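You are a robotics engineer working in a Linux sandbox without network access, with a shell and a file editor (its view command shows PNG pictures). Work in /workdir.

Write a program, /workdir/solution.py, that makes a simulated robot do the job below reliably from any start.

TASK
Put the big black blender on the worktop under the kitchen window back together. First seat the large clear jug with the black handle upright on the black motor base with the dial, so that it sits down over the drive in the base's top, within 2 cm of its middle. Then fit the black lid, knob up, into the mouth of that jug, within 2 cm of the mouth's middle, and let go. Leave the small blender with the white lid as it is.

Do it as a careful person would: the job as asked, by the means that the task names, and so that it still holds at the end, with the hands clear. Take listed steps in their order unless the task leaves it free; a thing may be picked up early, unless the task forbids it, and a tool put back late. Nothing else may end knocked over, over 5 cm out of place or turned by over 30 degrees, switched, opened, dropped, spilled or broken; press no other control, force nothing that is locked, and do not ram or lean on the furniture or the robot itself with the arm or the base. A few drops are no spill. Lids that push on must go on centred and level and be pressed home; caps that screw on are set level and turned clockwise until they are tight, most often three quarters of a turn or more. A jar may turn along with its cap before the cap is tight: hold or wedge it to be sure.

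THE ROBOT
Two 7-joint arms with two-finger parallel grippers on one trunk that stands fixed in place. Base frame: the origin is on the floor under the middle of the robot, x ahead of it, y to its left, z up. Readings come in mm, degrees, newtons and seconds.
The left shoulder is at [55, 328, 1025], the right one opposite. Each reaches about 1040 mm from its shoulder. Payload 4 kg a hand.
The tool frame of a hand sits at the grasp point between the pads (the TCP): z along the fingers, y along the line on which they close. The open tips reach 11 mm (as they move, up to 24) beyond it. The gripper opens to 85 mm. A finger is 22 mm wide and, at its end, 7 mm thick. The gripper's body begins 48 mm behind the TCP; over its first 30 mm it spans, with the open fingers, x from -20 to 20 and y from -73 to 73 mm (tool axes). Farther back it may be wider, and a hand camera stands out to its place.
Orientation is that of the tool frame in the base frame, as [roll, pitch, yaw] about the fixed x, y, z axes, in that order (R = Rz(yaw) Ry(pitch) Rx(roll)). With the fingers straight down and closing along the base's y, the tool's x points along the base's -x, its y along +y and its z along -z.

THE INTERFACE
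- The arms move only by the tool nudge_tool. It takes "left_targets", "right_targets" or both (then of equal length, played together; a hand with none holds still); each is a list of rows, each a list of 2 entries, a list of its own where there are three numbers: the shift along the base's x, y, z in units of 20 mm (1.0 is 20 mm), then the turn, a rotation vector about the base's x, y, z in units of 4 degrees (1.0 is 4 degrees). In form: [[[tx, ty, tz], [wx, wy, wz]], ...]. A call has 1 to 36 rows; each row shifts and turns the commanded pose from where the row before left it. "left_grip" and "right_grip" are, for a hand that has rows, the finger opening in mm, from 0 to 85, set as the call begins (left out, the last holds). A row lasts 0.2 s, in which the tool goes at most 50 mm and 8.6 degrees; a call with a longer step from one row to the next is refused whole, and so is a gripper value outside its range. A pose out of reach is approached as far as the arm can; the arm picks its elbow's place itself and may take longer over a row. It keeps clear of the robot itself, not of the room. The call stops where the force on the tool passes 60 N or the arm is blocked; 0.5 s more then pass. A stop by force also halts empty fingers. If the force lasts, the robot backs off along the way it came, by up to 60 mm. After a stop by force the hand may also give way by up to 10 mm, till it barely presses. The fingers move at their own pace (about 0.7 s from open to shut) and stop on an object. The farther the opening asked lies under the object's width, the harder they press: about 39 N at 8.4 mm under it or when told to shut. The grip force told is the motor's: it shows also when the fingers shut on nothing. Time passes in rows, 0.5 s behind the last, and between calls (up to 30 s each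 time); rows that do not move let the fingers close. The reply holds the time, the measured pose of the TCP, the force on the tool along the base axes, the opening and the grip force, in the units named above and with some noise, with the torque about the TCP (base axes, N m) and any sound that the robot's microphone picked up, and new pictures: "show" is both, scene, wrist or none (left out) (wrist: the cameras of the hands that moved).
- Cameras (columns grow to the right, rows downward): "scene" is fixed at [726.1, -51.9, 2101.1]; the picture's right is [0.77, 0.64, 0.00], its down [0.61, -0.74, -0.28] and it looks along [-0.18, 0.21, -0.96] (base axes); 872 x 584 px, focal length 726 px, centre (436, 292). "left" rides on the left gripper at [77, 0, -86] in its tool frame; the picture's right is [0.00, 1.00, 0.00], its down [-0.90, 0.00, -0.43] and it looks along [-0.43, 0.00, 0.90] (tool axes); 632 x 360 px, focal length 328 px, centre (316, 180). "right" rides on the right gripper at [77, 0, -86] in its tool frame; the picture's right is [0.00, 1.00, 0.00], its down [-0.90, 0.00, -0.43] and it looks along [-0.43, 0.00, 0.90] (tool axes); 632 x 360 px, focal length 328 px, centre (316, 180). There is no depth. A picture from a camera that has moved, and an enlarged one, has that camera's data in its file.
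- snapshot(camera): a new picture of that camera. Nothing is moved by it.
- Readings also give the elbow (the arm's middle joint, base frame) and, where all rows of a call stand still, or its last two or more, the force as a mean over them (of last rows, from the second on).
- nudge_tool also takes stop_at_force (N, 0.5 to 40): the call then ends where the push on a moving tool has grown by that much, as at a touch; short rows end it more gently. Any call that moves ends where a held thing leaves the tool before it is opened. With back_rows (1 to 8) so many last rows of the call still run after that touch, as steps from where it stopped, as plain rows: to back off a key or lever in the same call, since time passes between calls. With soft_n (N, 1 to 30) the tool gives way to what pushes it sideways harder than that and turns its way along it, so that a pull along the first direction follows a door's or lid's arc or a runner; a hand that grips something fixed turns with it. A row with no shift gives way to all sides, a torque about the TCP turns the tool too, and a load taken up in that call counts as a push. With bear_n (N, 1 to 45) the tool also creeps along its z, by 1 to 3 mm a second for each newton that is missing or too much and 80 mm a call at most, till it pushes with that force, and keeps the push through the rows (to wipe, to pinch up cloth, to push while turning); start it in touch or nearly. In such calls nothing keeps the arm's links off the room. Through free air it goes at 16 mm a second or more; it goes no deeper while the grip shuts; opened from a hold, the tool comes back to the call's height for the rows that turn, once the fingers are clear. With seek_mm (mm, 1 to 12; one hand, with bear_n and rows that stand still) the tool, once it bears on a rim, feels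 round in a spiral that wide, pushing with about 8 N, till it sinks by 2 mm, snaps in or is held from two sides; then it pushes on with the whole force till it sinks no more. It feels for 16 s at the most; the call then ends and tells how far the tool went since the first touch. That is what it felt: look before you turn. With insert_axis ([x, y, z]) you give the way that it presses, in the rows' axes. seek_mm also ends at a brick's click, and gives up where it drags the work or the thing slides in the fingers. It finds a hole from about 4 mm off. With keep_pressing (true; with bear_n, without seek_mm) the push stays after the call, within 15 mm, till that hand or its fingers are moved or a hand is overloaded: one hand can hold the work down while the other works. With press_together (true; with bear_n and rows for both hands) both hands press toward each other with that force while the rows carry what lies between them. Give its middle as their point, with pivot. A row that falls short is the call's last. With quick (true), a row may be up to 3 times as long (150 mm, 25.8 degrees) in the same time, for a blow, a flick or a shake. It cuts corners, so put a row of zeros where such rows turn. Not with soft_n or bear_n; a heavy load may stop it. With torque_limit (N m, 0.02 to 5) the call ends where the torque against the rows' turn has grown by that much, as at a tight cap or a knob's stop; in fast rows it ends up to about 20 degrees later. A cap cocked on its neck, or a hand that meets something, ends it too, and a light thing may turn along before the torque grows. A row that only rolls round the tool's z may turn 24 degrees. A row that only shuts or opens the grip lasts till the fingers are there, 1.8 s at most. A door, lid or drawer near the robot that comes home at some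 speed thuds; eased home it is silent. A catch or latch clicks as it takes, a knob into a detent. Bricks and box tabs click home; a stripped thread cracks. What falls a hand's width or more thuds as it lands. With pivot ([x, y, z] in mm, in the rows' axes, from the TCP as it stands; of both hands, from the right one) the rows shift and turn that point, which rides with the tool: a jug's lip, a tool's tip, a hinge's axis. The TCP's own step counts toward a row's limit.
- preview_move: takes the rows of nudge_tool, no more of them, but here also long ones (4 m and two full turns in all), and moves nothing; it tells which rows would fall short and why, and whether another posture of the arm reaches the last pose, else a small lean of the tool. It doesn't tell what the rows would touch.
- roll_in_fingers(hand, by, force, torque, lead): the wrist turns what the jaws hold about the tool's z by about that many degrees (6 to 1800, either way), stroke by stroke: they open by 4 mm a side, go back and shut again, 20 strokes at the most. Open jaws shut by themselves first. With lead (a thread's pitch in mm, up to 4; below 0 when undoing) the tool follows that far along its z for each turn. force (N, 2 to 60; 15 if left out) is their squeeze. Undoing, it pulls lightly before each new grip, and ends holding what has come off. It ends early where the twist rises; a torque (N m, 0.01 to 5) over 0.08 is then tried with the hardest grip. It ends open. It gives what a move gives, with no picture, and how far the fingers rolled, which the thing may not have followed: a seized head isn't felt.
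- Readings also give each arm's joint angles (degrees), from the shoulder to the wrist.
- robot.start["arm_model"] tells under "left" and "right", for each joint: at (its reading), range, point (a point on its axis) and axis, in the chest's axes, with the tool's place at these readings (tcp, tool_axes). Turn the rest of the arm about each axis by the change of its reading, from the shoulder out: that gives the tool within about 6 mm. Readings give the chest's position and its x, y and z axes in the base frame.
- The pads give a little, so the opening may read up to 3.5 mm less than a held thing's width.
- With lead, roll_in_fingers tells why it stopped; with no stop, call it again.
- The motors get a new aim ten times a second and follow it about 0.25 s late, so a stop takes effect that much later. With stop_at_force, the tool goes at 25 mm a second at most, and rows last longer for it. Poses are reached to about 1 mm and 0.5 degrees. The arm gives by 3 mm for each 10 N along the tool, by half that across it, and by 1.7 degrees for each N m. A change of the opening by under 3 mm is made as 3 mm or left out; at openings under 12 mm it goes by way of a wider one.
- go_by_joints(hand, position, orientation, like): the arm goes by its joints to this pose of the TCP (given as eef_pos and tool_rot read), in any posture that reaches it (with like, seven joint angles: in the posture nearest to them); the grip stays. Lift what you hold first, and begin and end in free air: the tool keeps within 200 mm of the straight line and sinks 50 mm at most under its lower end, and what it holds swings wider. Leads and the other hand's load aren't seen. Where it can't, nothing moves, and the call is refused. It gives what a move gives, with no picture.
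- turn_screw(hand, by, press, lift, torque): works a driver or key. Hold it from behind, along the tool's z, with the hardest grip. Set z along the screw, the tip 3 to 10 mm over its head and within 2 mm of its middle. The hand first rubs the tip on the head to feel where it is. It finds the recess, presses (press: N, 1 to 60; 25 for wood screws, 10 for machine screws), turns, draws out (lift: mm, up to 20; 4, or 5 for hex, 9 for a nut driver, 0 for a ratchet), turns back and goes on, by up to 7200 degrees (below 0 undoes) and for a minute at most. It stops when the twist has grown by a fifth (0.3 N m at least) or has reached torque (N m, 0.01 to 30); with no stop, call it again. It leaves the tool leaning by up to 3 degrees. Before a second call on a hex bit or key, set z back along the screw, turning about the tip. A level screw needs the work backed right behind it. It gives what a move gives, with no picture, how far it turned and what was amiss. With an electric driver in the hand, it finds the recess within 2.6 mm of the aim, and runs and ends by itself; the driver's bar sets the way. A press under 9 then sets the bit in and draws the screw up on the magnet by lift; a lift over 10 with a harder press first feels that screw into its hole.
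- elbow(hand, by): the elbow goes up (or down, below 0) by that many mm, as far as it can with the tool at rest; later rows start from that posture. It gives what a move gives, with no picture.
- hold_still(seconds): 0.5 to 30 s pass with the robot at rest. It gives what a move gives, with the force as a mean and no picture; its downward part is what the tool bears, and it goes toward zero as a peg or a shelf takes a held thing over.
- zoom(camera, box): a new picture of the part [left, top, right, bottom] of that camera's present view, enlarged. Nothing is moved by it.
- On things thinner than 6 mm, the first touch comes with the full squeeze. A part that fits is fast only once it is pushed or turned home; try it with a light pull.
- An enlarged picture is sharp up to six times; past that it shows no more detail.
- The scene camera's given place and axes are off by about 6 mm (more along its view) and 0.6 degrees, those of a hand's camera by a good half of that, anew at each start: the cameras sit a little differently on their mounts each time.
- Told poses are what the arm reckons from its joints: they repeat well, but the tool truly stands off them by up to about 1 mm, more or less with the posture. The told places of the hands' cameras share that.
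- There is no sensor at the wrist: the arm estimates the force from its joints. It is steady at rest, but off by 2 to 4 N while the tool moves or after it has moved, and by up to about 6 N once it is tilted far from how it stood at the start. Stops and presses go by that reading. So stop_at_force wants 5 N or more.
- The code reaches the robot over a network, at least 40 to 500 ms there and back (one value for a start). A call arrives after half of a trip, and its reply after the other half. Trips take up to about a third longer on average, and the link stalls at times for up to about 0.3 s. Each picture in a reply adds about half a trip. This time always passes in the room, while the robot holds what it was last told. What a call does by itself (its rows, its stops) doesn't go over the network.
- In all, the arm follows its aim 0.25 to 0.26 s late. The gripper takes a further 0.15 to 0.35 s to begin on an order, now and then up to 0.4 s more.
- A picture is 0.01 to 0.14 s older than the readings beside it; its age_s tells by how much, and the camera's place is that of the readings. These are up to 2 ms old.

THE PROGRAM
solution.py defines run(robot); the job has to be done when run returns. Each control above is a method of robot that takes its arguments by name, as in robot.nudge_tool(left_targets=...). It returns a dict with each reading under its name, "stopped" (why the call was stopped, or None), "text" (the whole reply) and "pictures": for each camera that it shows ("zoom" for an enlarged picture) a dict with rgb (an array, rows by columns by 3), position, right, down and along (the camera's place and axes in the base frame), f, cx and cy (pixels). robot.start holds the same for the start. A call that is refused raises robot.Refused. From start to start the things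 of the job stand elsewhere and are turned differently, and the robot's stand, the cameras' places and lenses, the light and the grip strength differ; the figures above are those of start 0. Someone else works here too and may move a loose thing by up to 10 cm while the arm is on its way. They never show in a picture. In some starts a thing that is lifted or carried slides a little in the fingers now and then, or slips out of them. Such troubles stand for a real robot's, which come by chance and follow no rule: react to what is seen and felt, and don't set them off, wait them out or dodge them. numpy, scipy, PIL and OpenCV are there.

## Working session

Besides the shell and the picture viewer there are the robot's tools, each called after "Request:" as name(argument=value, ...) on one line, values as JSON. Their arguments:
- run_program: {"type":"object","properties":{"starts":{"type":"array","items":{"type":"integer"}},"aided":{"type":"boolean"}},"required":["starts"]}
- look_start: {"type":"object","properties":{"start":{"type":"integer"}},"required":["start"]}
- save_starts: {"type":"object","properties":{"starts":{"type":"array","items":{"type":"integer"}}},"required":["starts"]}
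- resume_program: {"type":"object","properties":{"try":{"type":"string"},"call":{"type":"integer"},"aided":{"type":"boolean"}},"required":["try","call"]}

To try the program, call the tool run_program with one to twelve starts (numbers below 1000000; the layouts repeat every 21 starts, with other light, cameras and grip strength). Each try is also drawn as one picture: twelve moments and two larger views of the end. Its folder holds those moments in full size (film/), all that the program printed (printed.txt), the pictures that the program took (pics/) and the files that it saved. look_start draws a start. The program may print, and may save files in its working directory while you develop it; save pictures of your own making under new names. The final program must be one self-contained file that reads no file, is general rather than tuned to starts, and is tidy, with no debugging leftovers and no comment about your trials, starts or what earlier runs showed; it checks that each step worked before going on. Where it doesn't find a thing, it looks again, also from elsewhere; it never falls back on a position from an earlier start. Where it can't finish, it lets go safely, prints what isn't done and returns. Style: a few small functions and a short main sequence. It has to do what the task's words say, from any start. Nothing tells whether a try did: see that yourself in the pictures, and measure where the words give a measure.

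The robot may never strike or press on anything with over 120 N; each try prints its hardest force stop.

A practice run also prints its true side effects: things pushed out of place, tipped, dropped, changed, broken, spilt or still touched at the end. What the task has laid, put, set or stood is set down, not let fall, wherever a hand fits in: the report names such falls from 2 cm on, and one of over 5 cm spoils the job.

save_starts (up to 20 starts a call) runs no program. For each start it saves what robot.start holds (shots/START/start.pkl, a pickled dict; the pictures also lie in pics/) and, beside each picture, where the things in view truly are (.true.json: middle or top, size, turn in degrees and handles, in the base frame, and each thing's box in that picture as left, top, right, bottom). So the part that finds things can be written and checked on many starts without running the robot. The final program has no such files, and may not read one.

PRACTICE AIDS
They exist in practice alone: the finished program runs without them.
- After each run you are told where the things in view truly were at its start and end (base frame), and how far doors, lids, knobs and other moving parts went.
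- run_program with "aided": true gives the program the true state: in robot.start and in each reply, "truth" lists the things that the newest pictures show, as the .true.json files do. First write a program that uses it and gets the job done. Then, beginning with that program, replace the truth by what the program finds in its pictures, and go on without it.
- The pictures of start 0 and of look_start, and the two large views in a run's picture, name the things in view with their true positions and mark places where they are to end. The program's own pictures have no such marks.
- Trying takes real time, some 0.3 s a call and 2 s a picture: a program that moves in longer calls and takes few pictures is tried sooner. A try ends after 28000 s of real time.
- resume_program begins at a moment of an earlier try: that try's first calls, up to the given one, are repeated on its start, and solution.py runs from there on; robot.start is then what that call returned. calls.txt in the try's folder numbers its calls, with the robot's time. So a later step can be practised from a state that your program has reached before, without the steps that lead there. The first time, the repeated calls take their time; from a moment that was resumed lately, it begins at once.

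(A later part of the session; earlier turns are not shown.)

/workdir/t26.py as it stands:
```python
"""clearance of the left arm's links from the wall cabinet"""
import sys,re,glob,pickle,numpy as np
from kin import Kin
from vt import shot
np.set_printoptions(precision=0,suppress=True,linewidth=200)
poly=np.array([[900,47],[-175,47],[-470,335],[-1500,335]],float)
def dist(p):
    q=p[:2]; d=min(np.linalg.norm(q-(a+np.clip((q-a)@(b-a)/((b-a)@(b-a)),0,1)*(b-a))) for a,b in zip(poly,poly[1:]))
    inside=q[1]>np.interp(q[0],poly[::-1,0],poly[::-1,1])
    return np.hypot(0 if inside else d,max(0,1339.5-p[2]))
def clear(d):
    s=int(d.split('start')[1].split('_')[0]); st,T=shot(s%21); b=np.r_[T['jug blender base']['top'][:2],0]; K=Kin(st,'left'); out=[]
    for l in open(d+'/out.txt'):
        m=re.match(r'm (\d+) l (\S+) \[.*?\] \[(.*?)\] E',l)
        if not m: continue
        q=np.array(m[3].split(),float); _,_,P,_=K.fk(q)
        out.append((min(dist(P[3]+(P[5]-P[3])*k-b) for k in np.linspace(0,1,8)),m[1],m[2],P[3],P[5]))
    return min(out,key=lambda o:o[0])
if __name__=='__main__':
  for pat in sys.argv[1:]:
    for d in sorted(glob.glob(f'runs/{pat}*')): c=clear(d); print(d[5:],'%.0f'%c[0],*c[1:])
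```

```bash
cd /workdir && python3 sm.py 033; python3 t26.py 033; for s in 0 4; do echo; grep -A32 'bias lid' runs/033_start$s/out.txt | sed -E 's/\] \[.*\] E \[[^]]*\]/]/' | cut -c1-150; done; grep -c 'seat_jug' runs/033_start*/out.txt
```

```text
033_start0 search:mot 0.86/1.3/0.3 search:jug 0.60/0.8/0.2 close_in:jug 0.82/1.1/0.6 place_jug:mot 0.78/1.0/0.4 watch_jug:jug 0.84/2.2/1.2 look_at_m:jug 0.75/1.0/0.8 search:lid 1.00/1.6/0.4 close_in:lid 0.90/0.9/0.5 watch_lid:lid 0.98/1.2/0.5 look_at_m:lid 0.88/5.5/0.5
   elbow maxy place_jug [  99  547 1383] maxx __exit__ [ 294  388 1370] minz close_in [ 246  -21 1165] |q| [162  70 160 119 163 118 151]
    ## bias jug [-6.  0.  0.]
    ## Trying again: test put-back.
    ## bias lid [-9.  0.  0.]
    ## Trying again: the lid does not sit in the mouth.
033_start10 search:mot 0.89/1.0/0.4 search:jug 0.67/1.1/0.1 close_in:jug 0.82/0.9/0.5 place_jug:mot 0.72/3.1/0.1 watch_jug:jug 0.84/3.9/1.4 look_at_m:jug 0.75/0.7/0.6 search:lid 0.97/0.8/0.5 close_in:lid 0.89/0.5/0.5 watch_lid:lid 0.97/1.2/0.6 look_at_m:lid 0.86/1.4/0.7
   elbow maxy place_jug [ 153  571 1357] maxx __exit__ [ 270  197 1365] minz close_in [ 226  -14 1202] |q| [168  64 171 131 157 117 154]
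    ## bias jug [0. 6. 0.]
    m 207 l fetch_lid [ 507 446 1112] F [2 1 0] w0 STOP stopped in row 6 (left hand): the held thing left the tool; the commanded pose
    ## Trying again: the left hand stopped in row 6 (left hand): the held thing left the tool; the commanded pose 
    ## Trying again: test put-back.
    ## bias lid [0. 9. 0.]
033_start2 search:mot 0.86/1.7/0.0 search:jug 0.70/1.2/0.1 close_in:jug 0.77/2.1/0.4 place_jug:mot 0.73/1.3/0.0 watch_jug:jug 0.87/2.5/4.5 look_at_m:jug 0.79/1.1/0.3 search:lid 0.97/1.2/0.3 close_in:lid 0.98/1.4/0.6 watch_lid:lid 0.96/1.8/0.5 look_at_m:lid 0.90/0.8/0.2
   elbow maxy withdraw [-202  436 1337] maxx press_home [ 314  200 1335] minz close_in [-173   49 1235] |q| [156  59 109 144 117 114 153]
    ## bias jug [6. 0. 0.]
    ## Trying again: test put-back.
    ## bias lid [9. 0. 0.]
033_start4 search:mot 0.82/1.6/0.0 search:jug 0.71/1.5/0.3 close_in:jug 0.74/1.9/0.6 place_jug:mot 0.70/1.3/0.2 watch_jug:jug 0.83/2.3/6.7 look_at_m:jug 0.77/1.3/0.8 search:lid 1.00/1.4/0.3 close_in:lid 0.98/1.3/0.3 watch_lid:lid 0.95/1.6/1.5 look_at_m:lid 0.87/2.2/0.3
   elbow maxy withdraw [ -93  587 1321] maxx press_home [ 380  294 1296] minz press_home [ 380  294 1296] |q| [ 76  50  92 115 133 117 156]
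    ## bias jug [ 0. -6.  0.]
    ## Trying again: test put-back.
    ## bias lid [ 0. -9.  0.]
    ## Trying again: the lid does not sit in the mouth.
033_start0 184 304 press_home [ 261.  236. 1383.] [ 533.  302. 1525.]
033_start10 190 80 place_jug [ 153.  570. 1359.] [ 184.  266. 1433.]
033_start2 187 6 get_ready [  11.  318. 1443.] [ 271.  439. 1570.]
033_start4 176 165 withdraw [ -93.  585. 1323.] [  68.  376. 1494.]

## bias lid [-9.  0.  0.]
m 303 l press_home [ 763  419 1358] F [4 0 0] w36 
m 304 l press_home [ 768  430 1356] F [ 4 -1  1] w36 
m 307 l press_home [ 765  426 1355] F [3 3 5] w36 
m 308 l press_home [ 764  426 1352] F [3 2 4] w36 STOP stopped in row 5 (left hand): the force on the tool changed by as much as was asked; the c
m 313 l let_go [ 714  397 1381] F [4 2 1] w61 
m 315 l look_at_mouth [ 624  318 1370] F [3 2 1] w61 
see 48 look_at_mouth jug sup 0.75 true [ 776  427 1080] y-91 t0 err [ 0.2  0.  -0.1] y-0.2 t0.0
see 48 look_at_mouth lid sup 0.88 true [ 767  428 1312] y178 t4 err [ 4.8  2.8 -5.5] y0.5 t2.9
## Trying again: the lid does not sit in the mouth.
m 318 l withdraw [ 591  295 1387] F [3 2 1] w61 
m 321 l withdraw [ 330  380 1330] F [4 2 0] w85 
m 322 l withdraw [ 330  380 1330] F [6 2 1] w85 
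m 323 r park [ 280 -480 1280] F [ 0 -1  2] w0 
m 324 r park [ 280 -480 1280] F [ 0 -1  2] w0 
m 327 l look_at_mouth [ 625  318 1371] F [ 3  2 -1] w85 
see 49 look_at_mouth jug sup 0.80 true [ 776  427 1080] y-91 t0 err [ 0.2 -0.1 -0.1] y-0.4 t0.0
see 49 look_at_mouth lid sup 0.89 true [ 767  428 1312] y178 t4 err [ 4.1  2.3 -5. ] y0.5 t3.1
m 332 l refit_lid [ 706  377 1382] F [3 2 2] w60 
m 336 l refit_lid [ 738  403 1363] F [ 4  0 -1] w60 
m 340 l refit_lid [ 769  428 1347] F [4 0 4] w60 
m 344 l press_home [ 776  420 1354] F [3 2 0] w36 
m 345 l press_home [ 780  430 1356] F [ 3 -2  0] w36 
m 348 l press_home [ 778  426 1352] F [4 2 1] w36 
m 349 l press_home [ 776  425 1344] F [4 1 4] w36 
m 354 l let_go [ 728  387 1365] F [2 1 0] w61 
m 356 l look_at_mouth [ 624  318 1370] F [5 2 0] w61 
see 50 look_at_mouth jug sup 0.75 true [ 777  429 1080] y-92 t0 err [-0.8 -1.  -0. ] y-0.5 t0.0
see 50 look_at_mouth lid sup 0.88 true [ 773  430 1307] y-179 t0 err [ 0.8  0.2 -0.8] y0.4 t0.2
m 358 l withdraw [ 591  294 1387] F [3 1 0] w61 
m 362 l withdraw [ 330  380 1329] F [6 1 1] w85 
m 363 l withdraw [ 330  380 1330] F [5 2 2] w85 
m 364 r park [ 280 -480 1280] F [0 1 2] w0 

## bias lid [ 0. -9.  0.]
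m 308 l press_home [ 827  407 1354] F [-1 -3  0] w36 
m 310 l press_home [ 831  416 1353] F [-2 -4  0] w36 
m 312 l press_home [ 828  414 1352] F [ 0 -2  3] w36 STOP stopped in row 8 (left hand): the force on the tool changed by as much as was asked; the c
m 314 l press_home [ 828  415 1348] F [-2 -3  2] w36 STOP stopped in row 5 (left hand): the force on the tool changed by as much as was asked; the c
m 319 l let_go [ 779  375 1366] F [-1 -3  1] w60 
m 320 l look_at_mouth [ 679  314 1369] F [-1 -2  1] w60 
see 52 look_at_mouth jug sup 0.77 true [ 831  423 1080] y-90 t0 err [-1.3 -0.8 -0. ] y0.4 t0.0
see 52 look_at_mouth lid sup 0.87 true [ 831  413 1312] y2 t4 err [ 2.   0.4 -1.2] y0.0 t4.0
## Trying again: the lid does not sit in the mouth.
m 323 l withdraw [ 645  289 1386] F [-1 -1  0] w60 
m 327 l withdraw [ 330  381 1330] F [-1 -2  3] w85 
m 329 l withdraw [ 330  380 1330] F [-1 -1  0] w85 
m 330 r park [ 280 -480 1280] F [ 2 -2  1] w0 
m 331 r park [ 280 -480 1280] F [ 2 -2  1] w0 
m 335 l look_at_mouth [ 680  313 1370] F [-2 -3  1] w85 
see 53 look_at_mouth jug sup 0.82 true [ 831  423 1080] y-90 t0 err [-1.3 -0.8 -0. ] y0.5 t0.0
see 53 look_at_mouth lid sup 0.87 true [ 831  413 1312] y2 t4 err [ 2.2  0.4 -1.4] y-0.1 t4.0
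m 339 l refit_lid [ 770  359 1385] F [-1 -3  1] w60 
m 343 l refit_lid [ 799  386 1367] F [-1 -3  1] w60 
m 347 l refit_lid [ 831  411 1348] F [-1 -3  2] w60 
m 350 l press_home [ 826  418 1353] F [-1 -3  0] w36 
m 352 l press_home [ 831  428 1355] F [-2 -4  0] w36 
m 354 l press_home [ 828  426 1349] F [-1 -2  1] w36 
m 355 l press_home [ 826  423 1344] F [ 1 -4  6] w36 
m 361 l let_go [ 780  384 1363] F [-2 -4  1] w61 
m 362 l look_at_mouth [ 680  315 1369] F [-1 -3  1] w61 
see 54 look_at_mouth jug sup 0.80 true [ 831  423 1080] y-90 t0 err [-1.3 -0.8 -0. ] y0.8 t0.0
see 54 look_at_mouth lid sup 0.90 true [ 826  424 1307] y0 t0 err [ 1.5 -0.8  0.2] y0.3 t0.5
m 365 l withdraw [ 645  289 1387] F [-1 -3  1] w61 
m 369 l withdraw [ 331  381 1329] F [-2 -2  1] w85 
m 370 l withdraw [ 330  380 1329] F [-2 -2  1] w85 
m 371 r park [ 280 -480 1280] F [ 3 -1  0] w0 
runs/033_start0/out.txt:3
runs/033_start10/out.txt:3
runs/033_start2/out.txt:11
runs/033_start4/out.txt:9
```

```bash
cd /workdir && cp core.py solution.py && python3 -m pyflakes solution.py 2>&1 | head; python3 -c "import solution" && wc -l solution.py && grep -n "truth\|open(\|pickle" solution.py
```

```text
python3.13: No module named pyflakes
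681 solution.py
```

Request:
run_program(starts=[100,101,102,103,104,105,106,107,108,109])

```text
start 100: the program ran to its end; ended at 292 s after 128 calls; force stops 0; side effects: none; picture: runs/034_start100/film.png
truly, at the start (base frame, mm): blender jug middle [546.0, -105.0, 1043.0], turned -90.0 degrees; jug blender base top [780.0, 425.0, 1080.0], turned -90.0 degrees; blender lid middle [605.0, 440.0, 946.0], turned 92.0 degrees; jug blender jug mouth top [546.0, -78.0, 1152.0], turned -90.0 degrees; dishwasher tablet middle [351.0, 572.0, 937.0], turned 1.0 degrees; dishwasher tablet dish middle [368.0, 586.0, 935.0], turned 0.0 degrees; blender cup middle [710.0, 250.0, 1138.0], turned -90.0 degrees; jug blender speed dial middle [678.0, 425.0, 985.0], turned to 0.0 degrees (shut 0.0, open 120.0); personal blender paddle middle [710.0, 250.0, 1093.0], turned to 0.0 degrees (shut 0.0, open 360.0); cup lid middle [710.0, 250.0, 1213.0], turned -90.0 degrees; jug blender paddle middle [546.0, -78.0, 943.0], turned to 0.0 degrees (shut 0.0, open 360.0); personal blender middle [710.0, 250.0, 1004.0], turned -90.0 degrees; air fryer heat dial middle [657.0, -45.0, 1189.0], turned to 0.0 degrees (shut 0.0, open 210.0); strawberry middle [576.0, 644.0, 944.0], turned -88.0 degrees; strawberry middle [617.0, 643.0, 944.0], turned -93.0 degrees; jug blender middle [780.0, 425.0, 1006.0], turned -90.0 degrees
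truly, at the end (base frame, mm): blender jug middle [782.0, 398.0, 1198.0], turned -89.0 degrees; blender lid middle [781.0, 426.0, 1328.0], turned 90.0 degrees; jug blender jug mouth top [781.0, 425.0, 1307.0], turned -89.0 degrees; cup lid middle [710.0, 250.0, 1213.0], turned -90.0 degrees; dishwasher tablet middle [351.0, 572.0, 937.0], turned 1.0 degrees; dishwasher tablet dish middle [368.0, 586.0, 935.0], turned 0.0 degrees
truly, parts that move: jug blender speed dial turns from 0 (shut) to 120 (open) degrees: 0 at the start, 0 to 0 on the way, 0 at the end; personal blender paddle turns from 0 (shut) to 360 (open) degrees: 0 at the start, 0 to 0 on the way, 0 at the end; jug blender paddle turns from 0 (shut) to 360 (open) degrees: 0 at the start, 0 to 0 on the way, -0 at the end; air fryer heat dial turns from 0 (shut) to 210 (open) degrees: 0 at the start, 0 to 0 on the way, 0 at the end; air fryer right basket slides from 0 (shut) to 200 (open) mm: 0 at the start, 0 to 0 on the way, 0 at the end; air fryer left start button slides from 0 (shut) to 2 (open) mm: -0 at the start, -0 to -0 on the way, -0 at the end; air fryer right start button slides from 0 (shut) to 2 (open) mm: -0 at the start, -0 to -0 on the way, -0 at the end; air fryer left basket slides from 0 (shut) to 200 (open) mm: 0 at the start, 0 to 0 on the way, 0 at the end
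Trying again: the jug is not where it was expected.
The jug is seated on its base and the lid is in its mouth.

start 101: the program ran to its end; ended at 354 s after 139 calls; force stops 0; side effects: none; picture: runs/034_start101/film.png
truly, at the start (base frame, mm): blender jug middle [561.0, -35.0, 1043.0], turned -90.0 degrees; jug blender base top [830.0, 425.0, 1080.0], turned -90.0 degrees; blender lid middle [597.0, 366.0, 946.0], turned 69.0 degrees; jug blender jug mouth top [561.0, -8.0, 1152.0], turned -90.0 degrees; dishwasher tablet middle [401.0, 572.0, 937.0], turned 1.0 degrees; dishwasher tablet dish middle [418.0, 586.0, 935.0], turned 0.0 degrees; air fryer right start button middle [714.0, -170.0, 1189.0], slid to -0.0 (shut 0.0, open 2.0); jug blender speed dial middle [728.0, 425.0, 985.0], turned to 0.0 degrees (shut 0.0, open 120.0); blender cup middle [760.0, 250.0, 1138.0], turned -90.0 degrees; cup lid middle [760.0, 250.0, 1213.0], turned -90.0 degrees; personal blender middle [760.0, 250.0, 1004.0], turned -90.0 degrees; jug blender paddle middle [561.0, -8.0, 943.0], turned to 0.0 degrees (shut 0.0, open 360.0); air fryer left start button middle [714.0, 80.0, 1189.0], slid to -0.0 (shut 0.0, open 2.0); strawberry middle [626.0, 644.0, 944.0], turned -88.0 degrees; air fryer heat dial middle [707.0, -45.0, 1189.0], turned to 0.0 degrees (shut 0.0, open 210.0)
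truly, at the end (base frame, mm): blender jug middle [830.0, 399.0, 1198.0], turned -91.0 degrees; jug blender base top [830.0, 425.0, 1080.0], turned -90.0 degrees; blender lid middle [827.0, 425.0, 1328.0], turned -1.0 degrees; jug blender jug mouth top [831.0, 426.0, 1307.0], turned -91.0 degrees; dishwasher tablet middle [401.0, 572.0, 937.0], turned 1.0 degrees
truly, parts that move: air fryer right start button slides from 0 (shut) to 2 (open) mm: -0 at the start, -0 to -0 on the way, -0 at the end; jug blender speed dial turns from 0 (shut) to 120 (open) degrees: 0 at the start, 0 to 0 on the way, 0 at the end; jug blender paddle turns from 0 (shut) to 360 (open) degrees: 0 at the start, -0.3 to 0 on the way, -0.3 at the end; air fryer left start button slides from 0 (shut) to 2 (open) mm: -0 at the start, -0 to -0 on the way, -0 at the end; air fryer heat dial turns from 0 (shut) to 210 (open) degrees: 0 at the start, 0 to 0 on the way, 0 at the end; air fryer right basket slides from 0 (shut) to 200 (open) mm: 0 at the start, 0 to 0 on the way, 0 at the end; air fryer left basket slides from 0 (shut) to 200 (open) mm: 0 at the start, 0 to 0 on the way, 0 at the end; kitchen top drawer slides from 0 (shut) to 390 (open) mm: 0 at the start, 0 to 0 on the way, 0 at the end
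Trying again: the lid had to be turned first.
The jug is seated on its base and the lid is in its mouth.

start 102: the program ran to its end; ended at 326 s after 130 calls; force stops 0; side effects: none; picture: runs/034_start102/film.png
truly, at the start (base frame, mm): blender jug middle [470.0, -63.0, 1043.0], turned -90.0 degrees; jug blender base top [730.0, 425.0, 1080.0], turned -90.0 degrees; blender lid middle [500.0, 286.0, 946.0], turned -169.0 degrees; jug blender jug mouth top [470.0, -36.0, 1152.0], turned -90.0 degrees; blender cup middle [660.0, 250.0, 1138.0], turned -90.0 degrees; personal blender mix button middle [608.0, 250.0, 1000.0], slid to -0.0 (shut 0.0, open 2.0); cup lid middle [660.0, 250.0, 1213.0], turned -90.0 degrees; jug blender speed dial middle [628.0, 425.0, 985.0], turned to 0.0 degrees (shut 0.0, open 120.0); personal blender middle [660.0, 250.0, 1004.0], turned -90.0 degrees; jug blender middle [730.0, 425.0, 1006.0], turned -90.0 degrees; air fryer left start button middle [614.0, 80.0, 1189.0], slid to -0.0 (shut 0.0, open 2.0); air fryer right start button middle [614.0, -170.0, 1189.0], slid to -0.0 (shut 0.0, open 2.0); strawberry middle [526.0, 644.0, 944.0], turned -88.0 degrees; dishwasher tablet middle [301.0, 572.0, 937.0], turned 1.0 degrees; strawberry middle [567.0, 643.0, 944.0], turned -93.0 degrees; jug blender paddle middle [470.0, -36.0, 943.0], turned to 0.0 degrees (shut 0.0, open 360.0)
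truly, at the end (base frame, mm): blender jug middle [731.0, 397.0, 1198.0], turned -90.0 degrees; jug blender base top [730.0, 425.0, 1080.0], turned -90.0 degrees; blender lid middle [731.0, 425.0, 1328.0], turned -179.0 degrees; jug blender jug mouth top [731.0, 424.0, 1307.0], turned -90.0 degrees; cup lid middle [660.0, 250.0, 1213.0], turned -90.0 degrees; blender cup middle [660.0, 250.0, 1138.0], turned -90.0 degrees; air fryer left start button middle [614.0, 80.0, 1189.0], slid to -0.0 (shut 0.0, open 2.0); dishwasher tablet middle [301.0, 572.0, 937.0], turned 1.0 degrees; corner bowl cupboard door middle [372.0, 624.0, 1701.0], turned to 0.0 degrees (shut 0.0, open 105.0); dishwasher tablet dish middle [318.0, 586.0, 935.0], turned 0.0 degrees
truly, parts that move: personal blender mix button slides from 0 (shut) to 2 (open) mm: -0 at the start, -0 to -0 on the way, -0 at the end; jug blender speed dial turns from 0 (shut) to 120 (open) degrees: 0 at the start, 0 to 0 on the way, 0 at the end; air fryer left start button slides from 0 (shut) to 2 (open) mm: -0 at the start, -0 to -0 on the way, -0 at the end; air fryer right start button slides from 0 (shut) to 2 (open) mm: -0 at the start, -0 to -0 on the way, -0 at the end; jug blender paddle turns from 0 (shut) to 360 (open) degrees: 0 at the start, 0 to 0.1 on the way, 0.1 at the end; air fryer heat dial turns from 0 (shut) to 210 (open) degrees: 0 at the start, 0 to 0 on the way, 0 at the end; air fryer right basket slides from 0 (shut) to 200 (open) mm: 0 at the start, 0 to 0 on the way, 0 at the end; corner bowl cupboard door turns from 0 (shut) to 105 (open) degrees: 0 at the start, 0 to 0 on the way, 0 at the end
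Trying again: the jug is not where it was expected.
The jug is seated on its base and the lid is in its mouth.

start 103: the program ran to its end; ended at 256 s after 127 calls; force stops 0; side effects: none; picture: runs/034_start103/film.png
truly, at the start (base frame, mm): blender jug middle [568.0, 297.0, 1043.0], turned -90.0 degrees; jug blender base top [780.0, 475.0, 1080.0], turned -90.0 degrees; blender lid middle [563.0, 526.0, 946.0], turned 99.0 degrees; jug blender jug mouth top [568.0, 324.0, 1152.0], turned -90.0 degrees; jug blender paddle middle [568.0, 324.0, 943.0], turned to 0.0 degrees (shut 0.0, open 360.0); dishwasher tablet middle [351.0, 622.0, 937.0], turned 1.0 degrees; cup lid middle [710.0, 300.0, 1213.0], turned -90.0 degrees; dishwasher tablet dish middle [368.0, 636.0, 935.0], turned 0.0 degrees; air fryer left start button middle [664.0, 130.0, 1189.0], slid to -0.0 (shut 0.0, open 2.0); personal blender middle [710.0, 300.0, 1004.0], turned -90.0 degrees; jug blender speed dial middle [678.0, 475.0, 985.0], turned to 0.0 degrees (shut 0.0, open 120.0); air fryer right start button middle [664.0, -120.0, 1189.0], slid to -0.0 (shut 0.0, open 2.0); paper towel roll middle [720.0, -550.0, 1073.0], turned -90.0 degrees; air fryer heat dial middle [657.0, 5.0, 1189.0], turned to 0.0 degrees (shut 0.0, open 210.0); paper towel stand middle [720.0, -550.0, 1082.0], turned -90.0 degrees; jug blender middle [780.0, 475.0, 1006.0], turned -90.0 degrees
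truly, at the end (base frame, mm): blender jug middle [780.0, 447.0, 1198.0], turned -90.0 degrees; jug blender base top [780.0, 475.0, 1080.0], turned -90.0 degrees; blender lid middle [777.0, 475.0, 1328.0], turned 91.0 degrees; jug blender jug mouth top [780.0, 474.0, 1307.0], turned -90.0 degrees; cup lid middle [710.0, 300.0, 1213.0], turned -90.0 degrees; air fryer left start button middle [664.0, 130.0, 1189.0], slid to -0.0 (shut 0.0, open 2.0); blender cup middle [710.0, 300.0, 1138.0], turned -90.0 degrees
truly, parts that move: jug blender paddle turns from 0 (shut) to 360 (open) degrees: 0 at the start, -0.3 to 0 on the way, -0.3 at the end; air fryer left start button slides from 0 (shut) to 2 (open) mm: -0 at the start, -0 to -0 on the way, -0 at the end; jug blender speed dial turns from 0 (shut) to 120 (open) degrees: 0 at the start, 0 to 0 on the way, 0 at the end; air fryer right start button slides from 0 (shut) to 2 (open) mm: -0 at the start, -0 to -0 on the way, -0 at the end; air fryer heat dial turns from 0 (shut) to 210 (open) degrees: 0 at the start, 0 to 0 on the way, 0 at the end; personal blender paddle turns from 0 (shut) to 360 (open) degrees: 0 at the start, 0 to 0 on the way, 0 at the end; personal blender mix button slides from 0 (shut) to 2 (open) mm: -0 at the start, -0 to -0 on the way, -0 at the end; air fryer left basket slides from 0 (shut) to 200 (open) mm: 0 at the start, 0 to 0 on the way, 0 at the end
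Trying again: the jug is not where it was expected.
The jug is seated on its base and the lid is in its mouth.

start 104: the program ran to its end; ended at 429 s after 205 calls; force stops 0; side effects: none; picture: runs/034_start104/film.png
truly, at the start (base frame, mm): blender jug middle [474.0, 96.0, 1043.0], turned -90.0 degrees; jug blender base top [730.0, 425.0, 1080.0], turned -90.0 degrees; blender lid middle [505.0, 480.0, 946.0], turned 77.0 degrees; jug blender jug mouth top [474.0, 123.0, 1152.0], turned -90.0 degrees; personal blender mix button middle [608.0, 250.0, 1000.0], slid to -0.0 (shut 0.0, open 2.0); blender cup middle [660.0, 250.0, 1138.0], turned -90.0 degrees; jug blender paddle middle [474.0, 123.0, 943.0], turned to 0.0 degrees (shut 0.0, open 360.0); jug blender speed dial middle [628.0, 425.0, 985.0], turned to 0.0 degrees (shut 0.0, open 120.0); cup lid middle [660.0, 250.0, 1213.0], turned -90.0 degrees; dishwasher tablet middle [301.0, 572.0, 937.0], turned 1.0 degrees; dishwasher tablet dish middle [318.0, 586.0, 935.0], turned 0.0 degrees; personal blender middle [660.0, 250.0, 1004.0], turned -90.0 degrees; air fryer heat dial middle [607.0, -45.0, 1189.0], turned to 0.0 degrees (shut 0.0, open 210.0); jug blender middle [730.0, 425.0, 1006.0], turned -90.0 degrees; strawberry middle [526.0, 644.0, 944.0], turned -88.0 degrees; air fryer right basket middle [701.0, -141.0, 1002.0], slid to 0.0 (shut 0.0, open 200.0)
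truly, at the end (base frame, mm): blender jug middle [731.0, 398.0, 1198.0], turned -91.0 degrees; jug blender base top [730.0, 425.0, 1080.0], turned -90.0 degrees; blender lid middle [733.0, 426.0, 1328.0], turned 88.0 degrees; jug blender jug mouth top [731.0, 426.0, 1307.0], turned -91.0 degrees; cup lid middle [660.0, 250.0, 1213.0], turned -90.0 degrees; blender cup middle [660.0, 250.0, 1138.0], turned -90.0 degrees; dishwasher tablet middle [301.0, 572.0, 937.0], turned 1.0 degrees; corner bowl cupboard door middle [372.0, 624.0, 1701.0], turned to 0.0 degrees (shut 0.0, open 105.0); dishwasher tablet dish middle [318.0, 586.0, 935.0], turned 0.0 degrees
truly, parts that move: personal blender mix button slides from 0 (shut) to 2 (open) mm: -0 at the start, -0 to -0 on the way, -0 at the end; jug blender paddle turns from 0 (shut) to 360 (open) degrees: 0 at the start, 0 to 0.5 on the way, 0.5 at the end; jug blender speed dial turns from 0 (shut) to 120 (open) degrees: 0 at the start, 0 to 0 on the way, 0 at the end; air fryer heat dial turns from 0 (shut) to 210 (open) degrees: 0 at the start, 0 to 0 on the way, 0 at the end; air fryer right basket slides from 0 (shut) to 200 (open) mm: 0 at the start, 0 to 0 on the way, 0 at the end; corner bowl cupboard door turns from 0 (shut) to 105 (open) degrees: 0 at the start, 0 to 0 on the way, 0 at the end; personal blender paddle turns from 0 (shut) to 360 (open) degrees: 0 at the start, 0 to 0 on the way, 0 at the end; air fryer left start button slides from 0 (shut) to 2 (open) mm: -0 at the start, -0 to -0 on the way, -0 at the end
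Trying again: the jug is not where it was expected.
Trying again: the left hand stopped in row 3 (left hand): the force on the tool changed by as much as was asked; the commanded pose now lies on the row's line, as far along as the tool got.
Trying again: the left hand stopped in row 3 (left hand): the force on the tool changed by as much as was asked; the commanded pose now lies on the row's line, as far along as the tool got.
Trying again: the lid had to be turned first.
The jug is seated on its base and the lid is in its mouth.

start 105: the program ran to its end; ended at 257 s after 108 calls; force stops 0; side effects: none; picture: runs/034_start105/film.png
truly, at the start (base frame, mm): blender jug middle [513.0, 74.0, 1043.0], turned -90.0 degrees; jug blender base top [780.0, 425.0, 1080.0], turned -90.0 degrees; blender lid middle [529.0, 376.0, 946.0], turned -122.0 degrees; jug blender jug mouth top [513.0, 101.0, 1152.0], turned -90.0 degrees; dishwasher tablet middle [351.0, 572.0, 937.0], turned 1.0 degrees; dishwasher tablet dish middle [368.0, 586.0, 935.0], turned 0.0 degrees; personal blender mix button middle [658.0, 250.0, 1000.0], slid to -0.0 (shut 0.0, open 2.0); jug blender paddle middle [513.0, 101.0, 943.0], turned to 0.0 degrees (shut 0.0, open 360.0); blender cup middle [710.0, 250.0, 1138.0], turned -90.0 degrees; jug blender speed dial middle [678.0, 425.0, 985.0], turned to 0.0 degrees (shut 0.0, open 120.0); personal blender paddle middle [710.0, 250.0, 1093.0], turned to 0.0 degrees (shut 0.0, open 360.0); cup lid middle [710.0, 250.0, 1213.0], turned -90.0 degrees; personal blender middle [710.0, 250.0, 1004.0], turned -90.0 degrees; air fryer left start button middle [664.0, 80.0, 1189.0], slid to -0.0 (shut 0.0, open 2.0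); air fryer heat dial middle [657.0, -45.0, 1189.0], turned to 0.0 degrees (shut 0.0, open 210.0); strawberry middle [576.0, 644.0, 944.0], turned -88.0 degrees
truly, at the end (base frame, mm): blender jug middle [780.0, 399.0, 1198.0], turned -91.0 degrees; jug blender base top [780.0, 425.0, 1080.0], turned -90.0 degrees; blender lid middle [776.0, 427.0, 1328.0], turned 180.0 degrees; jug blender jug mouth top [780.0, 427.0, 1307.0], turned -91.0 degrees; cup lid middle [710.0, 250.0, 1213.0], turned -90.0 degrees; dishwasher tablet middle [351.0, 572.0, 937.0], turned 1.0 degrees
truly, parts that move: personal blender mix button slides from 0 (shut) to 2 (open) mm: -0 at the start, -0 to -0 on the way, -0 at the end; jug blender paddle turns from 0 (shut) to 360 (open) degrees: 0 at the start, -0.1 to 0 on the way, -0.1 at the end; jug blender speed dial turns from 0 (shut) to 120 (open) degrees: 0 at the start, 0 to 0 on the way, 0 at the end; personal blender paddle turns from 0 (shut) to 360 (open) degrees: 0 at the start, 0 to 0 on the way, 0 at the end; air fryer left start button slides from 0 (shut) to 2 (open) mm: -0 at the start, -0 to -0 on the way, -0 at the end; air fryer heat dial turns from 0 (shut) to 210 (open) degrees: 0 at the start, 0 to 0 on the way, 0 at the end; air fryer right basket slides from 0 (shut) to 200 (open) mm: 0 at the start, 0 to 0 on the way, 0 at the end; air fryer left basket slides from 0 (shut) to 200 (open) mm: 0 at the start, 0 to 0 on the way, 0 at the end
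The jug is seated on its base and the lid is in its mouth.

start 106: the program ran to its end; ended at 397 s after 184 calls; force stops 0; side effects: none; picture: runs/034_start106/film.png
truly, at the start (base frame, mm): blender jug middle [564.0, 248.0, 1043.0], turned -90.0 degrees; jug blender base top [780.0, 475.0, 1080.0], turned -90.0 degrees; blender lid middle [591.0, 467.0, 946.0], turned -6.0 degrees; jug blender jug mouth top [564.0, 275.0, 1152.0], turned -90.0 degrees; jug blender paddle middle [564.0, 275.0, 943.0], turned to 0.0 degrees (shut 0.0, open 360.0); personal blender mix button middle [658.0, 300.0, 1000.0], slid to -0.0 (shut 0.0, open 2.0); blender cup middle [710.0, 300.0, 1138.0], turned -90.0 degrees; personal blender paddle middle [710.0, 300.0, 1093.0], turned to 0.0 degrees (shut 0.0, open 360.0); dishwasher tablet middle [351.0, 622.0, 937.0], turned 1.0 degrees; cup lid middle [710.0, 300.0, 1213.0], turned -90.0 degrees; dishwasher tablet dish middle [368.0, 636.0, 935.0], turned 0.0 degrees; air fryer left start button middle [664.0, 130.0, 1189.0], slid to -0.0 (shut 0.0, open 2.0); personal blender middle [710.0, 300.0, 1004.0], turned -90.0 degrees; jug blender speed dial middle [678.0, 475.0, 985.0], turned to 0.0 degrees (shut 0.0, open 120.0); paper towel roll middle [720.0, -550.0, 1073.0], turned -90.0 degrees; air fryer heat dial middle [657.0, 5.0, 1189.0], turned to 0.0 degrees (shut 0.0, open 210.0)
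truly, at the end (base frame, mm): blender jug middle [780.0, 447.0, 1198.0], turned -91.0 degrees; jug blender base top [780.0, 475.0, 1080.0], turned -90.0 degrees; blender lid middle [783.0, 474.0, 1328.0], turned -3.0 degrees; jug blender jug mouth top [781.0, 475.0, 1307.0], turned -91.0 degrees; cup lid middle [710.0, 300.0, 1213.0], turned -90.0 degrees; air fryer left start button middle [664.0, 130.0, 1189.0], slid to -0.0 (shut 0.0, open 2.0); blender cup middle [710.0, 300.0, 1138.0], turned -90.0 degrees
truly, parts that move: jug blender paddle turns from 0 (shut) to 360 (open) degrees: 0 at the start, -0.1 to 0.6 on the way, 0.6 at the end; personal blender mix button slides from 0 (shut) to 2 (open) mm: -0 at the start, -0 to -0 on the way, -0 at the end; personal blender paddle turns from 0 (shut) to 360 (open) degrees: 0 at the start, 0 to 0 on the way, 0 at the end; air fryer left start button slides from 0 (shut) to 2 (open) mm: -0 at the start, -0 to -0 on the way, -0 at the end; jug blender speed dial turns from 0 (shut) to 120 (open) degrees: 0 at the start, 0 to 0 on the way, 0 at the end; air fryer heat dial turns from 0 (shut) to 210 (open) degrees: 0 at the start, 0 to 0 on the way, 0 at the end; air fryer left basket slides from 0 (shut) to 200 (open) mm: 0 at the start, 0 to 0 on the way, 0 at the end; air fryer right basket slides from 0 (shut) to 200 (open) mm: 0 at the start, 0 to 0 on the way, 0 at the end
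Trying again: the jug is not where it was expected.
Trying again: the left hand cannot get there.
The jug is seated on its base and the lid is in its mouth.

start 107: the program ran to its end; ended at 204 s after 111 calls; force stops 0; side effects: none; picture: runs/034_start107/film.png
truly, at the start (base frame, mm): blender jug middle [436.0, 271.0, 1043.0], turned -90.0 degrees; jug blender base top [680.0, 425.0, 1080.0], turned -90.0 degrees; blender lid middle [450.0, 488.0, 946.0], turned 89.0 degrees; jug blender jug mouth top [436.0, 298.0, 1152.0], turned -90.0 degrees; jug blender paddle middle [436.0, 298.0, 943.0], turned to 0.0 degrees (shut 0.0, open 360.0); dishwasher tablet middle [251.0, 572.0, 937.0], turned 1.0 degrees; dishwasher tablet dish middle [268.0, 586.0, 935.0], turned 0.0 degrees; jug blender speed dial middle [578.0, 425.0, 985.0], turned to 0.0 degrees (shut 0.0, open 120.0); strawberry middle [476.0, 644.0, 944.0], turned -88.0 degrees; personal blender mix button middle [558.0, 250.0, 1000.0], slid to -0.0 (shut 0.0, open 2.0); strawberry middle [517.0, 643.0, 944.0], turned -93.0 degrees; blender cup middle [610.0, 250.0, 1138.0], turned -90.0 degrees; personal blender paddle middle [610.0, 250.0, 1093.0], turned to 0.0 degrees (shut 0.0, open 360.0); strawberry dish middle [500.0, 660.0, 936.0], turned -90.0 degrees; cup lid middle [610.0, 250.0, 1213.0], turned -90.0 degrees; strawberry middle [476.0, 695.0, 944.0], turned -89.0 degrees
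truly, at the end (base frame, mm): blender jug middle [680.0, 397.0, 1198.0], turned -90.0 degrees; jug blender base top [680.0, 425.0, 1080.0], turned -90.0 degrees; blender lid middle [681.0, 426.0, 1328.0], turned 89.0 degrees; jug blender jug mouth top [680.0, 425.0, 1307.0], turned -90.0 degrees; cup lid middle [610.0, 250.0, 1213.0], turned -90.0 degrees; blender cup middle [610.0, 250.0, 1138.0], turned -90.0 degrees; personal blender paddle middle [610.0, 250.0, 1093.0], turned to 0.0 degrees (shut 0.0, open 360.0); air fryer left start button middle [564.0, 80.0, 1189.0], slid to -0.0 (shut 0.0, open 2.0); paper towel roll middle [620.0, -600.0, 1073.0], turned -90.0 degrees; personal blender mix button middle [558.0, 250.0, 1000.0], slid to -0.0 (shut 0.0, open 2.0); jug blender paddle middle [680.0, 425.0, 1098.0], turned to -0.0 degrees (shut 0.0, open 360.0); jug blender speed dial middle [578.0, 425.0, 985.0], turned to 0.0 degrees (shut 0.0, open 120.0); air fryer right start button middle [564.0, -170.0, 1189.0], slid to -0.0 (shut 0.0, open 2.0); corner bowl cupboard door middle [322.0, 624.0, 1701.0], turned to 0.0 degrees (shut 0.0, open 105.0); dishwasher tablet middle [251.0, 572.0, 937.0], turned 1.0 degrees
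truly, parts that move: jug blender paddle turns from 0 (shut) to 360 (open) degrees: 0 at the start, 0 to 0 on the way, -0 at the end; jug blender speed dial turns from 0 (shut) to 120 (open) degrees: 0 at the start, 0 to 0 on the way, 0 at the end; personal blender mix button slides from 0 (shut) to 2 (open) mm: -0 at the start, -0 to -0 on the way, -0 at the end; personal blender paddle turns from 0 (shut) to 360 (open) degrees: 0 at the start, 0 to 0 on the way, 0 at the end; air fryer right basket slides from 0 (shut) to 200 (open) mm: 0 at the start, 0 to 0 on the way, 0 at the end; air fryer left start button slides from 0 (shut) to 2 (open) mm: -0 at the start, -0 to -0 on the way, -0 at the end; corner bowl cupboard door turns from 0 (shut) to 105 (open) degrees: 0 at the start, 0 to 0 on the way, 0 at the end; air fryer heat dial turns from 0 (shut) to 210 (open) degrees: 0 at the start, 0 to 0 on the way, 0 at the end
The jug is seated on its base and the lid is in its mouth.

start 108: the program ran to its end; ended at 229 s after 114 calls; force stops 0; side effects: none; picture: runs/034_start108/film.png
truly, at the start (base frame, mm): blender jug middle [507.0, 71.0, 1043.0], turned -90.0 degrees; jug blender base top [780.0, 425.0, 1080.0], turned -90.0 degrees; blender lid middle [506.0, 408.0, 946.0], turned -89.0 degrees; jug blender jug mouth top [507.0, 98.0, 1152.0], turned -90.0 degrees; dishwasher tablet middle [351.0, 572.0, 937.0], turned 1.0 degrees; dishwasher tablet dish middle [368.0, 586.0, 935.0], turned 0.0 degrees; personal blender mix button middle [658.0, 250.0, 1000.0], slid to -0.0 (shut 0.0, open 2.0); jug blender paddle middle [507.0, 98.0, 943.0], turned to 0.0 degrees (shut 0.0, open 360.0); blender cup middle [710.0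, 250.0, 1138.0], turned -90.0 degrees; jug blender speed dial middle [678.0, 425.0, 985.0], turned to 0.0 degrees (shut 0.0, open 120.0); cup lid middle [710.0, 250.0, 1213.0], turned -90.0 degrees; personal blender middle [710.0, 250.0, 1004.0], turned -90.0 degrees; air fryer left start button middle [664.0, 80.0, 1189.0], slid to -0.0 (shut 0.0, open 2.0); air fryer heat dial middle [657.0, -45.0, 1189.0], turned to 0.0 degrees (shut 0.0, open 210.0); strawberry middle [576.0, 644.0, 944.0], turned -88.0 degrees; strawberry middle [617.0, 643.0, 944.0], turned -93.0 degrees
truly, at the end (base frame, mm): blender jug middle [779.0, 399.0, 1198.0], turned -89.0 degrees; jug blender base top [780.0, 425.0, 1080.0], turned -90.0 degrees; blender lid middle [778.0, 428.0, 1328.0], turned -89.0 degrees; jug blender jug mouth top [779.0, 426.0, 1307.0], turned -89.0 degrees; cup lid middle [710.0, 250.0, 1213.0], turned -90.0 degrees; dishwasher tablet middle [351.0, 572.0, 937.0], turned 1.0 degrees
truly, parts that move: personal blender mix button slides from 0 (shut) to 2 (open) mm: -0 at the start, -0 to -0 on the way, -0 at the end; jug blender paddle turns from 0 (shut) to 360 (open) degrees: 0 at the start, -0.3 to 0 on the way, -0.3 at the end; jug blender speed dial turns from 0 (shut) to 120 (open) degrees: 0 at the start, 0 to 0 on the way, 0 at the end; air fryer left start button slides from 0 (shut) to 2 (open) mm: -0 at the start, -0 to -0 on the way, -0 at the end; air fryer heat dial turns from 0 (shut) to 210 (open) degrees: 0 at the start, 0 to 0 on the way, 0 at the end; air fryer right basket slides from 0 (shut) to 200 (open) mm: 0 at the start, 0 to 0 on the way, 0 at the end; personal blender paddle turns from 0 (shut) to 360 (open) degrees: 0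 at the start, 0 to 0 on the way, 0 at the end; air fryer left basket slides from 0 (shut) to 200 (open) mm: 0 at the start, 0 to 0 on the way, 0 at the end
The jug is seated on its base and the lid is in its mouth.

start 109: the program ran to its end; ended at 439 s after 182 calls; force stops 0; side effects: none; picture: runs/034_start109/film.png
truly, at the start (base frame, mm): blender jug middle [544.0, -7.0, 1043.0], turned -90.0 degrees; jug blender base top [830.0, 425.0, 1080.0], turned -90.0 degrees; blender lid middle [584.0, 303.0, 946.0], turned 13.0 degrees; jug blender jug mouth top [544.0, 20.0, 1152.0], turned -90.0 degrees; dishwasher tablet middle [401.0, 572.0, 937.0], turned 1.0 degrees; dishwasher tablet dish middle [418.0, 586.0, 935.0], turned 0.0 degrees; air fryer right start button middle [714.0, -170.0, 1189.0], slid to -0.0 (shut 0.0, open 2.0); jug blender speed dial middle [728.0, 425.0, 985.0], turned to 0.0 degrees (shut 0.0, open 120.0); cup lid middle [760.0, 250.0, 1213.0], turned -90.0 degrees; jug blender paddle middle [544.0, 20.0, 943.0], turned to 0.0 degrees (shut 0.0, open 360.0); personal blender middle [760.0, 250.0, 1004.0], turned -90.0 degrees; air fryer left start button middle [714.0, 80.0, 1189.0], slid to -0.0 (shut 0.0, open 2.0); strawberry middle [626.0, 644.0, 944.0], turned -88.0 degrees; air fryer heat dial middle [707.0, -45.0, 1189.0], turned to 0.0 degrees (shut 0.0, open 210.0)
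truly, at the end (base frame, mm): blender jug middle [830.0, 400.0, 1198.0], turned -89.0 degrees; jug blender base top [830.0, 425.0, 1080.0], turned -90.0 degrees; blender lid middle [824.0, 425.0, 1328.0], turned 5.0 degrees; jug blender jug mouth top [829.0, 427.0, 1307.0], turned -89.0 degrees; dishwasher tablet middle [401.0, 572.0, 937.0], turned 1.0 degrees
truly, parts that move: air fryer right start button slides from 0 (shut) to 2 (open) mm: -0 at the start, -0 to -0 on the way, -0 at the end; jug blender speed dial turns from 0 (shut) to 120 (open) degrees: 0 at the start, 0 to 0 on the way, 0 at the end; jug blender paddle turns from 0 (shut) to 360 (open) degrees: 0 at the start, -0.1 to 0.2 on the way, -0.1 at the end; air fryer left start button slides from 0 (shut) to 2 (open) mm: -0 at the start, -0 to -0 on the way, -0 at the end; air fryer heat dial turns from 0 (shut) to 210 (open) degrees: 0 at the start, 0 to 0 on the way, 0 at the end; air fryer right basket slides from 0 (shut) to 200 (open) mm: 0 at the start, 0 to 0 on the way, 0 at the end; air fryer left basket slides from 0 (shut) to 200 (open) mm: 0 at the start, 0 to 0 on the way, 0 at the end; personal blender mix button slides from 0 (shut) to 2 (open) mm: -0 at the start, -0 to -0 on the way, -0 at the end
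Trying again: the jug is not where it was expected.
Trying again: the left hand stopped in row 6 (left hand): the held thing left the tool; the commanded pose is now the measured one.
Trying again: the left hand stopped in row 6 (left hand): the held thing left the tool; the commanded pose is now the measured one.
The jug is seated on its base and the lid is in its mouth.
```

```bash
cd /workdir && ls runs/034_start104 && sed -n 1,6p runs/034_start104/calls.txt | cut -c1-400; echo; sed -n 22,75p runs/034_start104/calls.txt | cut -c1-230
```

```text
calls.txt
film
film.png
pics
printed.txt
solution.py
1 1.6 s nudge_tool
2 2.5 s nudge_tool
3 5.0 s nudge_tool
4 13.8 s go_by_joints
5 15.6 s nudge_tool
6 16.4 s nudge_tool

22 65.2 s go_by_joints
23 66.2 s nudge_tool
24 67.1 s go_by_joints
25 68.0 s nudge_tool
26 68.9 s nudge_tool
27 72.3 s nudge_tool
28 73.2 s nudge_tool
29 74.7 s preview_move
30 77.0 s nudge_tool
31 81.1 s nudge_tool
32 82.0 s nudge_tool
33 83.4 s nudge_tool
34 84.3 s nudge_tool
35 88.5 s nudge_tool
36 89.4 s nudge_tool
37 92.5 s nudge_tool
38 93.4 s nudge_tool
39 99.5 s nudge_tool
40 100.4 s nudge_tool
41 103.7 s nudge_tool
42 104.6 s nudge_tool
43 107.4 s nudge_tool
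44 108.3 s nudge_tool
45 110.8 s nudge_tool
46 112.1 s nudge_tool
47 113.0 s nudge_tool
48 115.4 s nudge_tool
49 118.1 s nudge_tool
50 122.1 s elbow
51 125.6 s nudge_tool
52 129.3 s elbow
53 131.0 s nudge_tool
54 133.7 s nudge_tool
55 139.0 s nudge_tool
56 146.0 s nudge_tool
57 147.6 s nudge_tool
58 148.7 s nudge_tool
59 151.5 s nudge_tool
60 152.4 s nudge_tool
61 156.4 s nudge_tool
62 157.3 s nudge_tool
63 159.2 s nudge_tool
64 160.2 s nudge_tool
65 161.6 s nudge_tool
66 162.5 s nudge_tool
67 165.2 s nudge_tool
68 166.1 s nudge_tool
69 168.5 s nudge_tool
70 169.4 s nudge_tool
71 171.5 s nudge_tool
72 174.4 s nudge_tool
73 175.3 s nudge_tool
74 177.4 s nudge_tool
75 181.2 s nudge_tool
```

View /workdir/runs/034_start104/film.png

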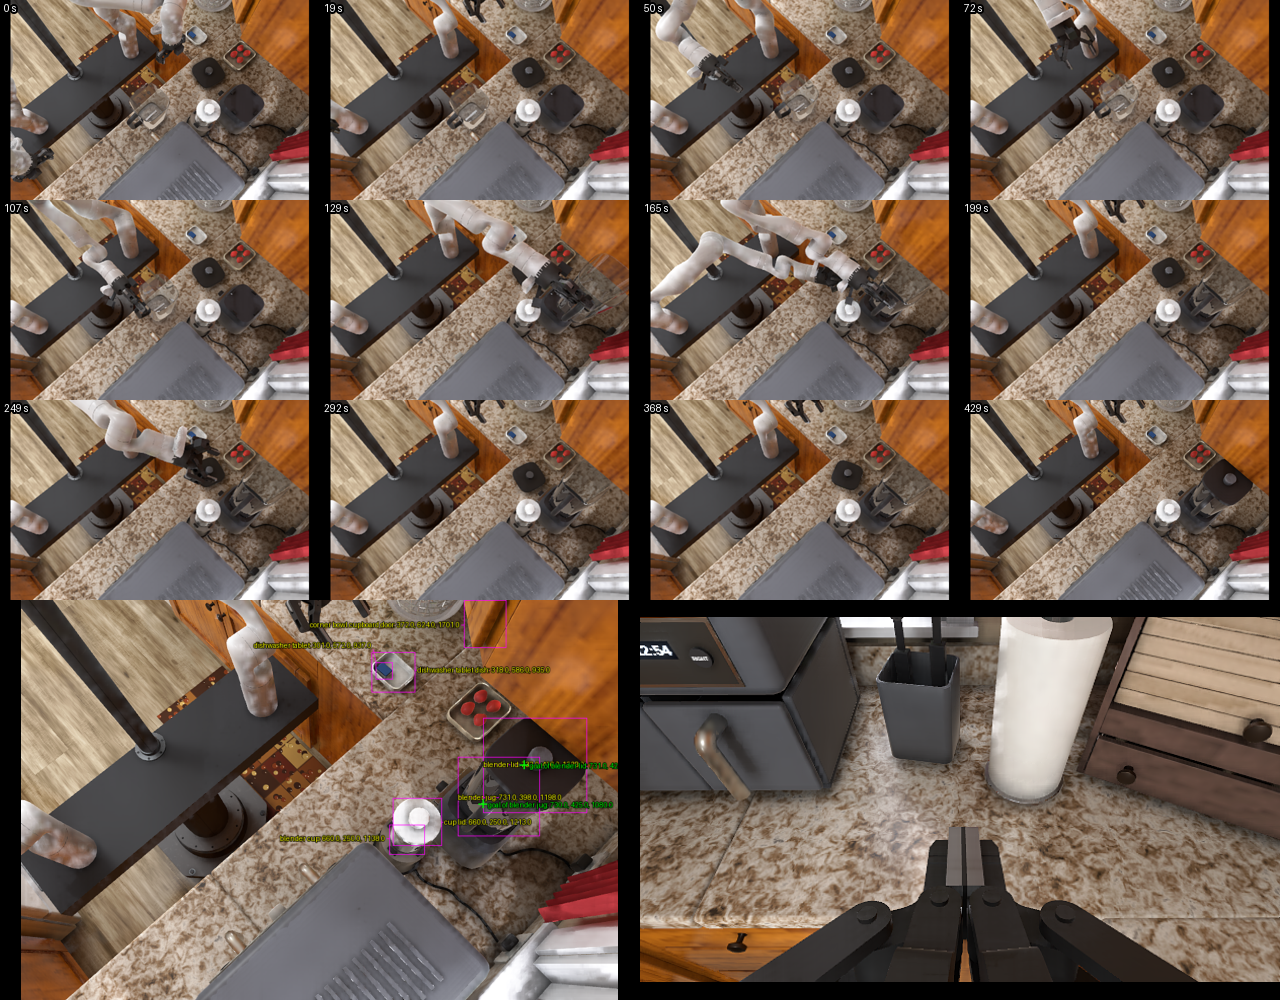

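```bash
cd /workdir && cp core.py core_v3a.py && cat core.py dev.py > solution.py
```

```text
(no output)
```

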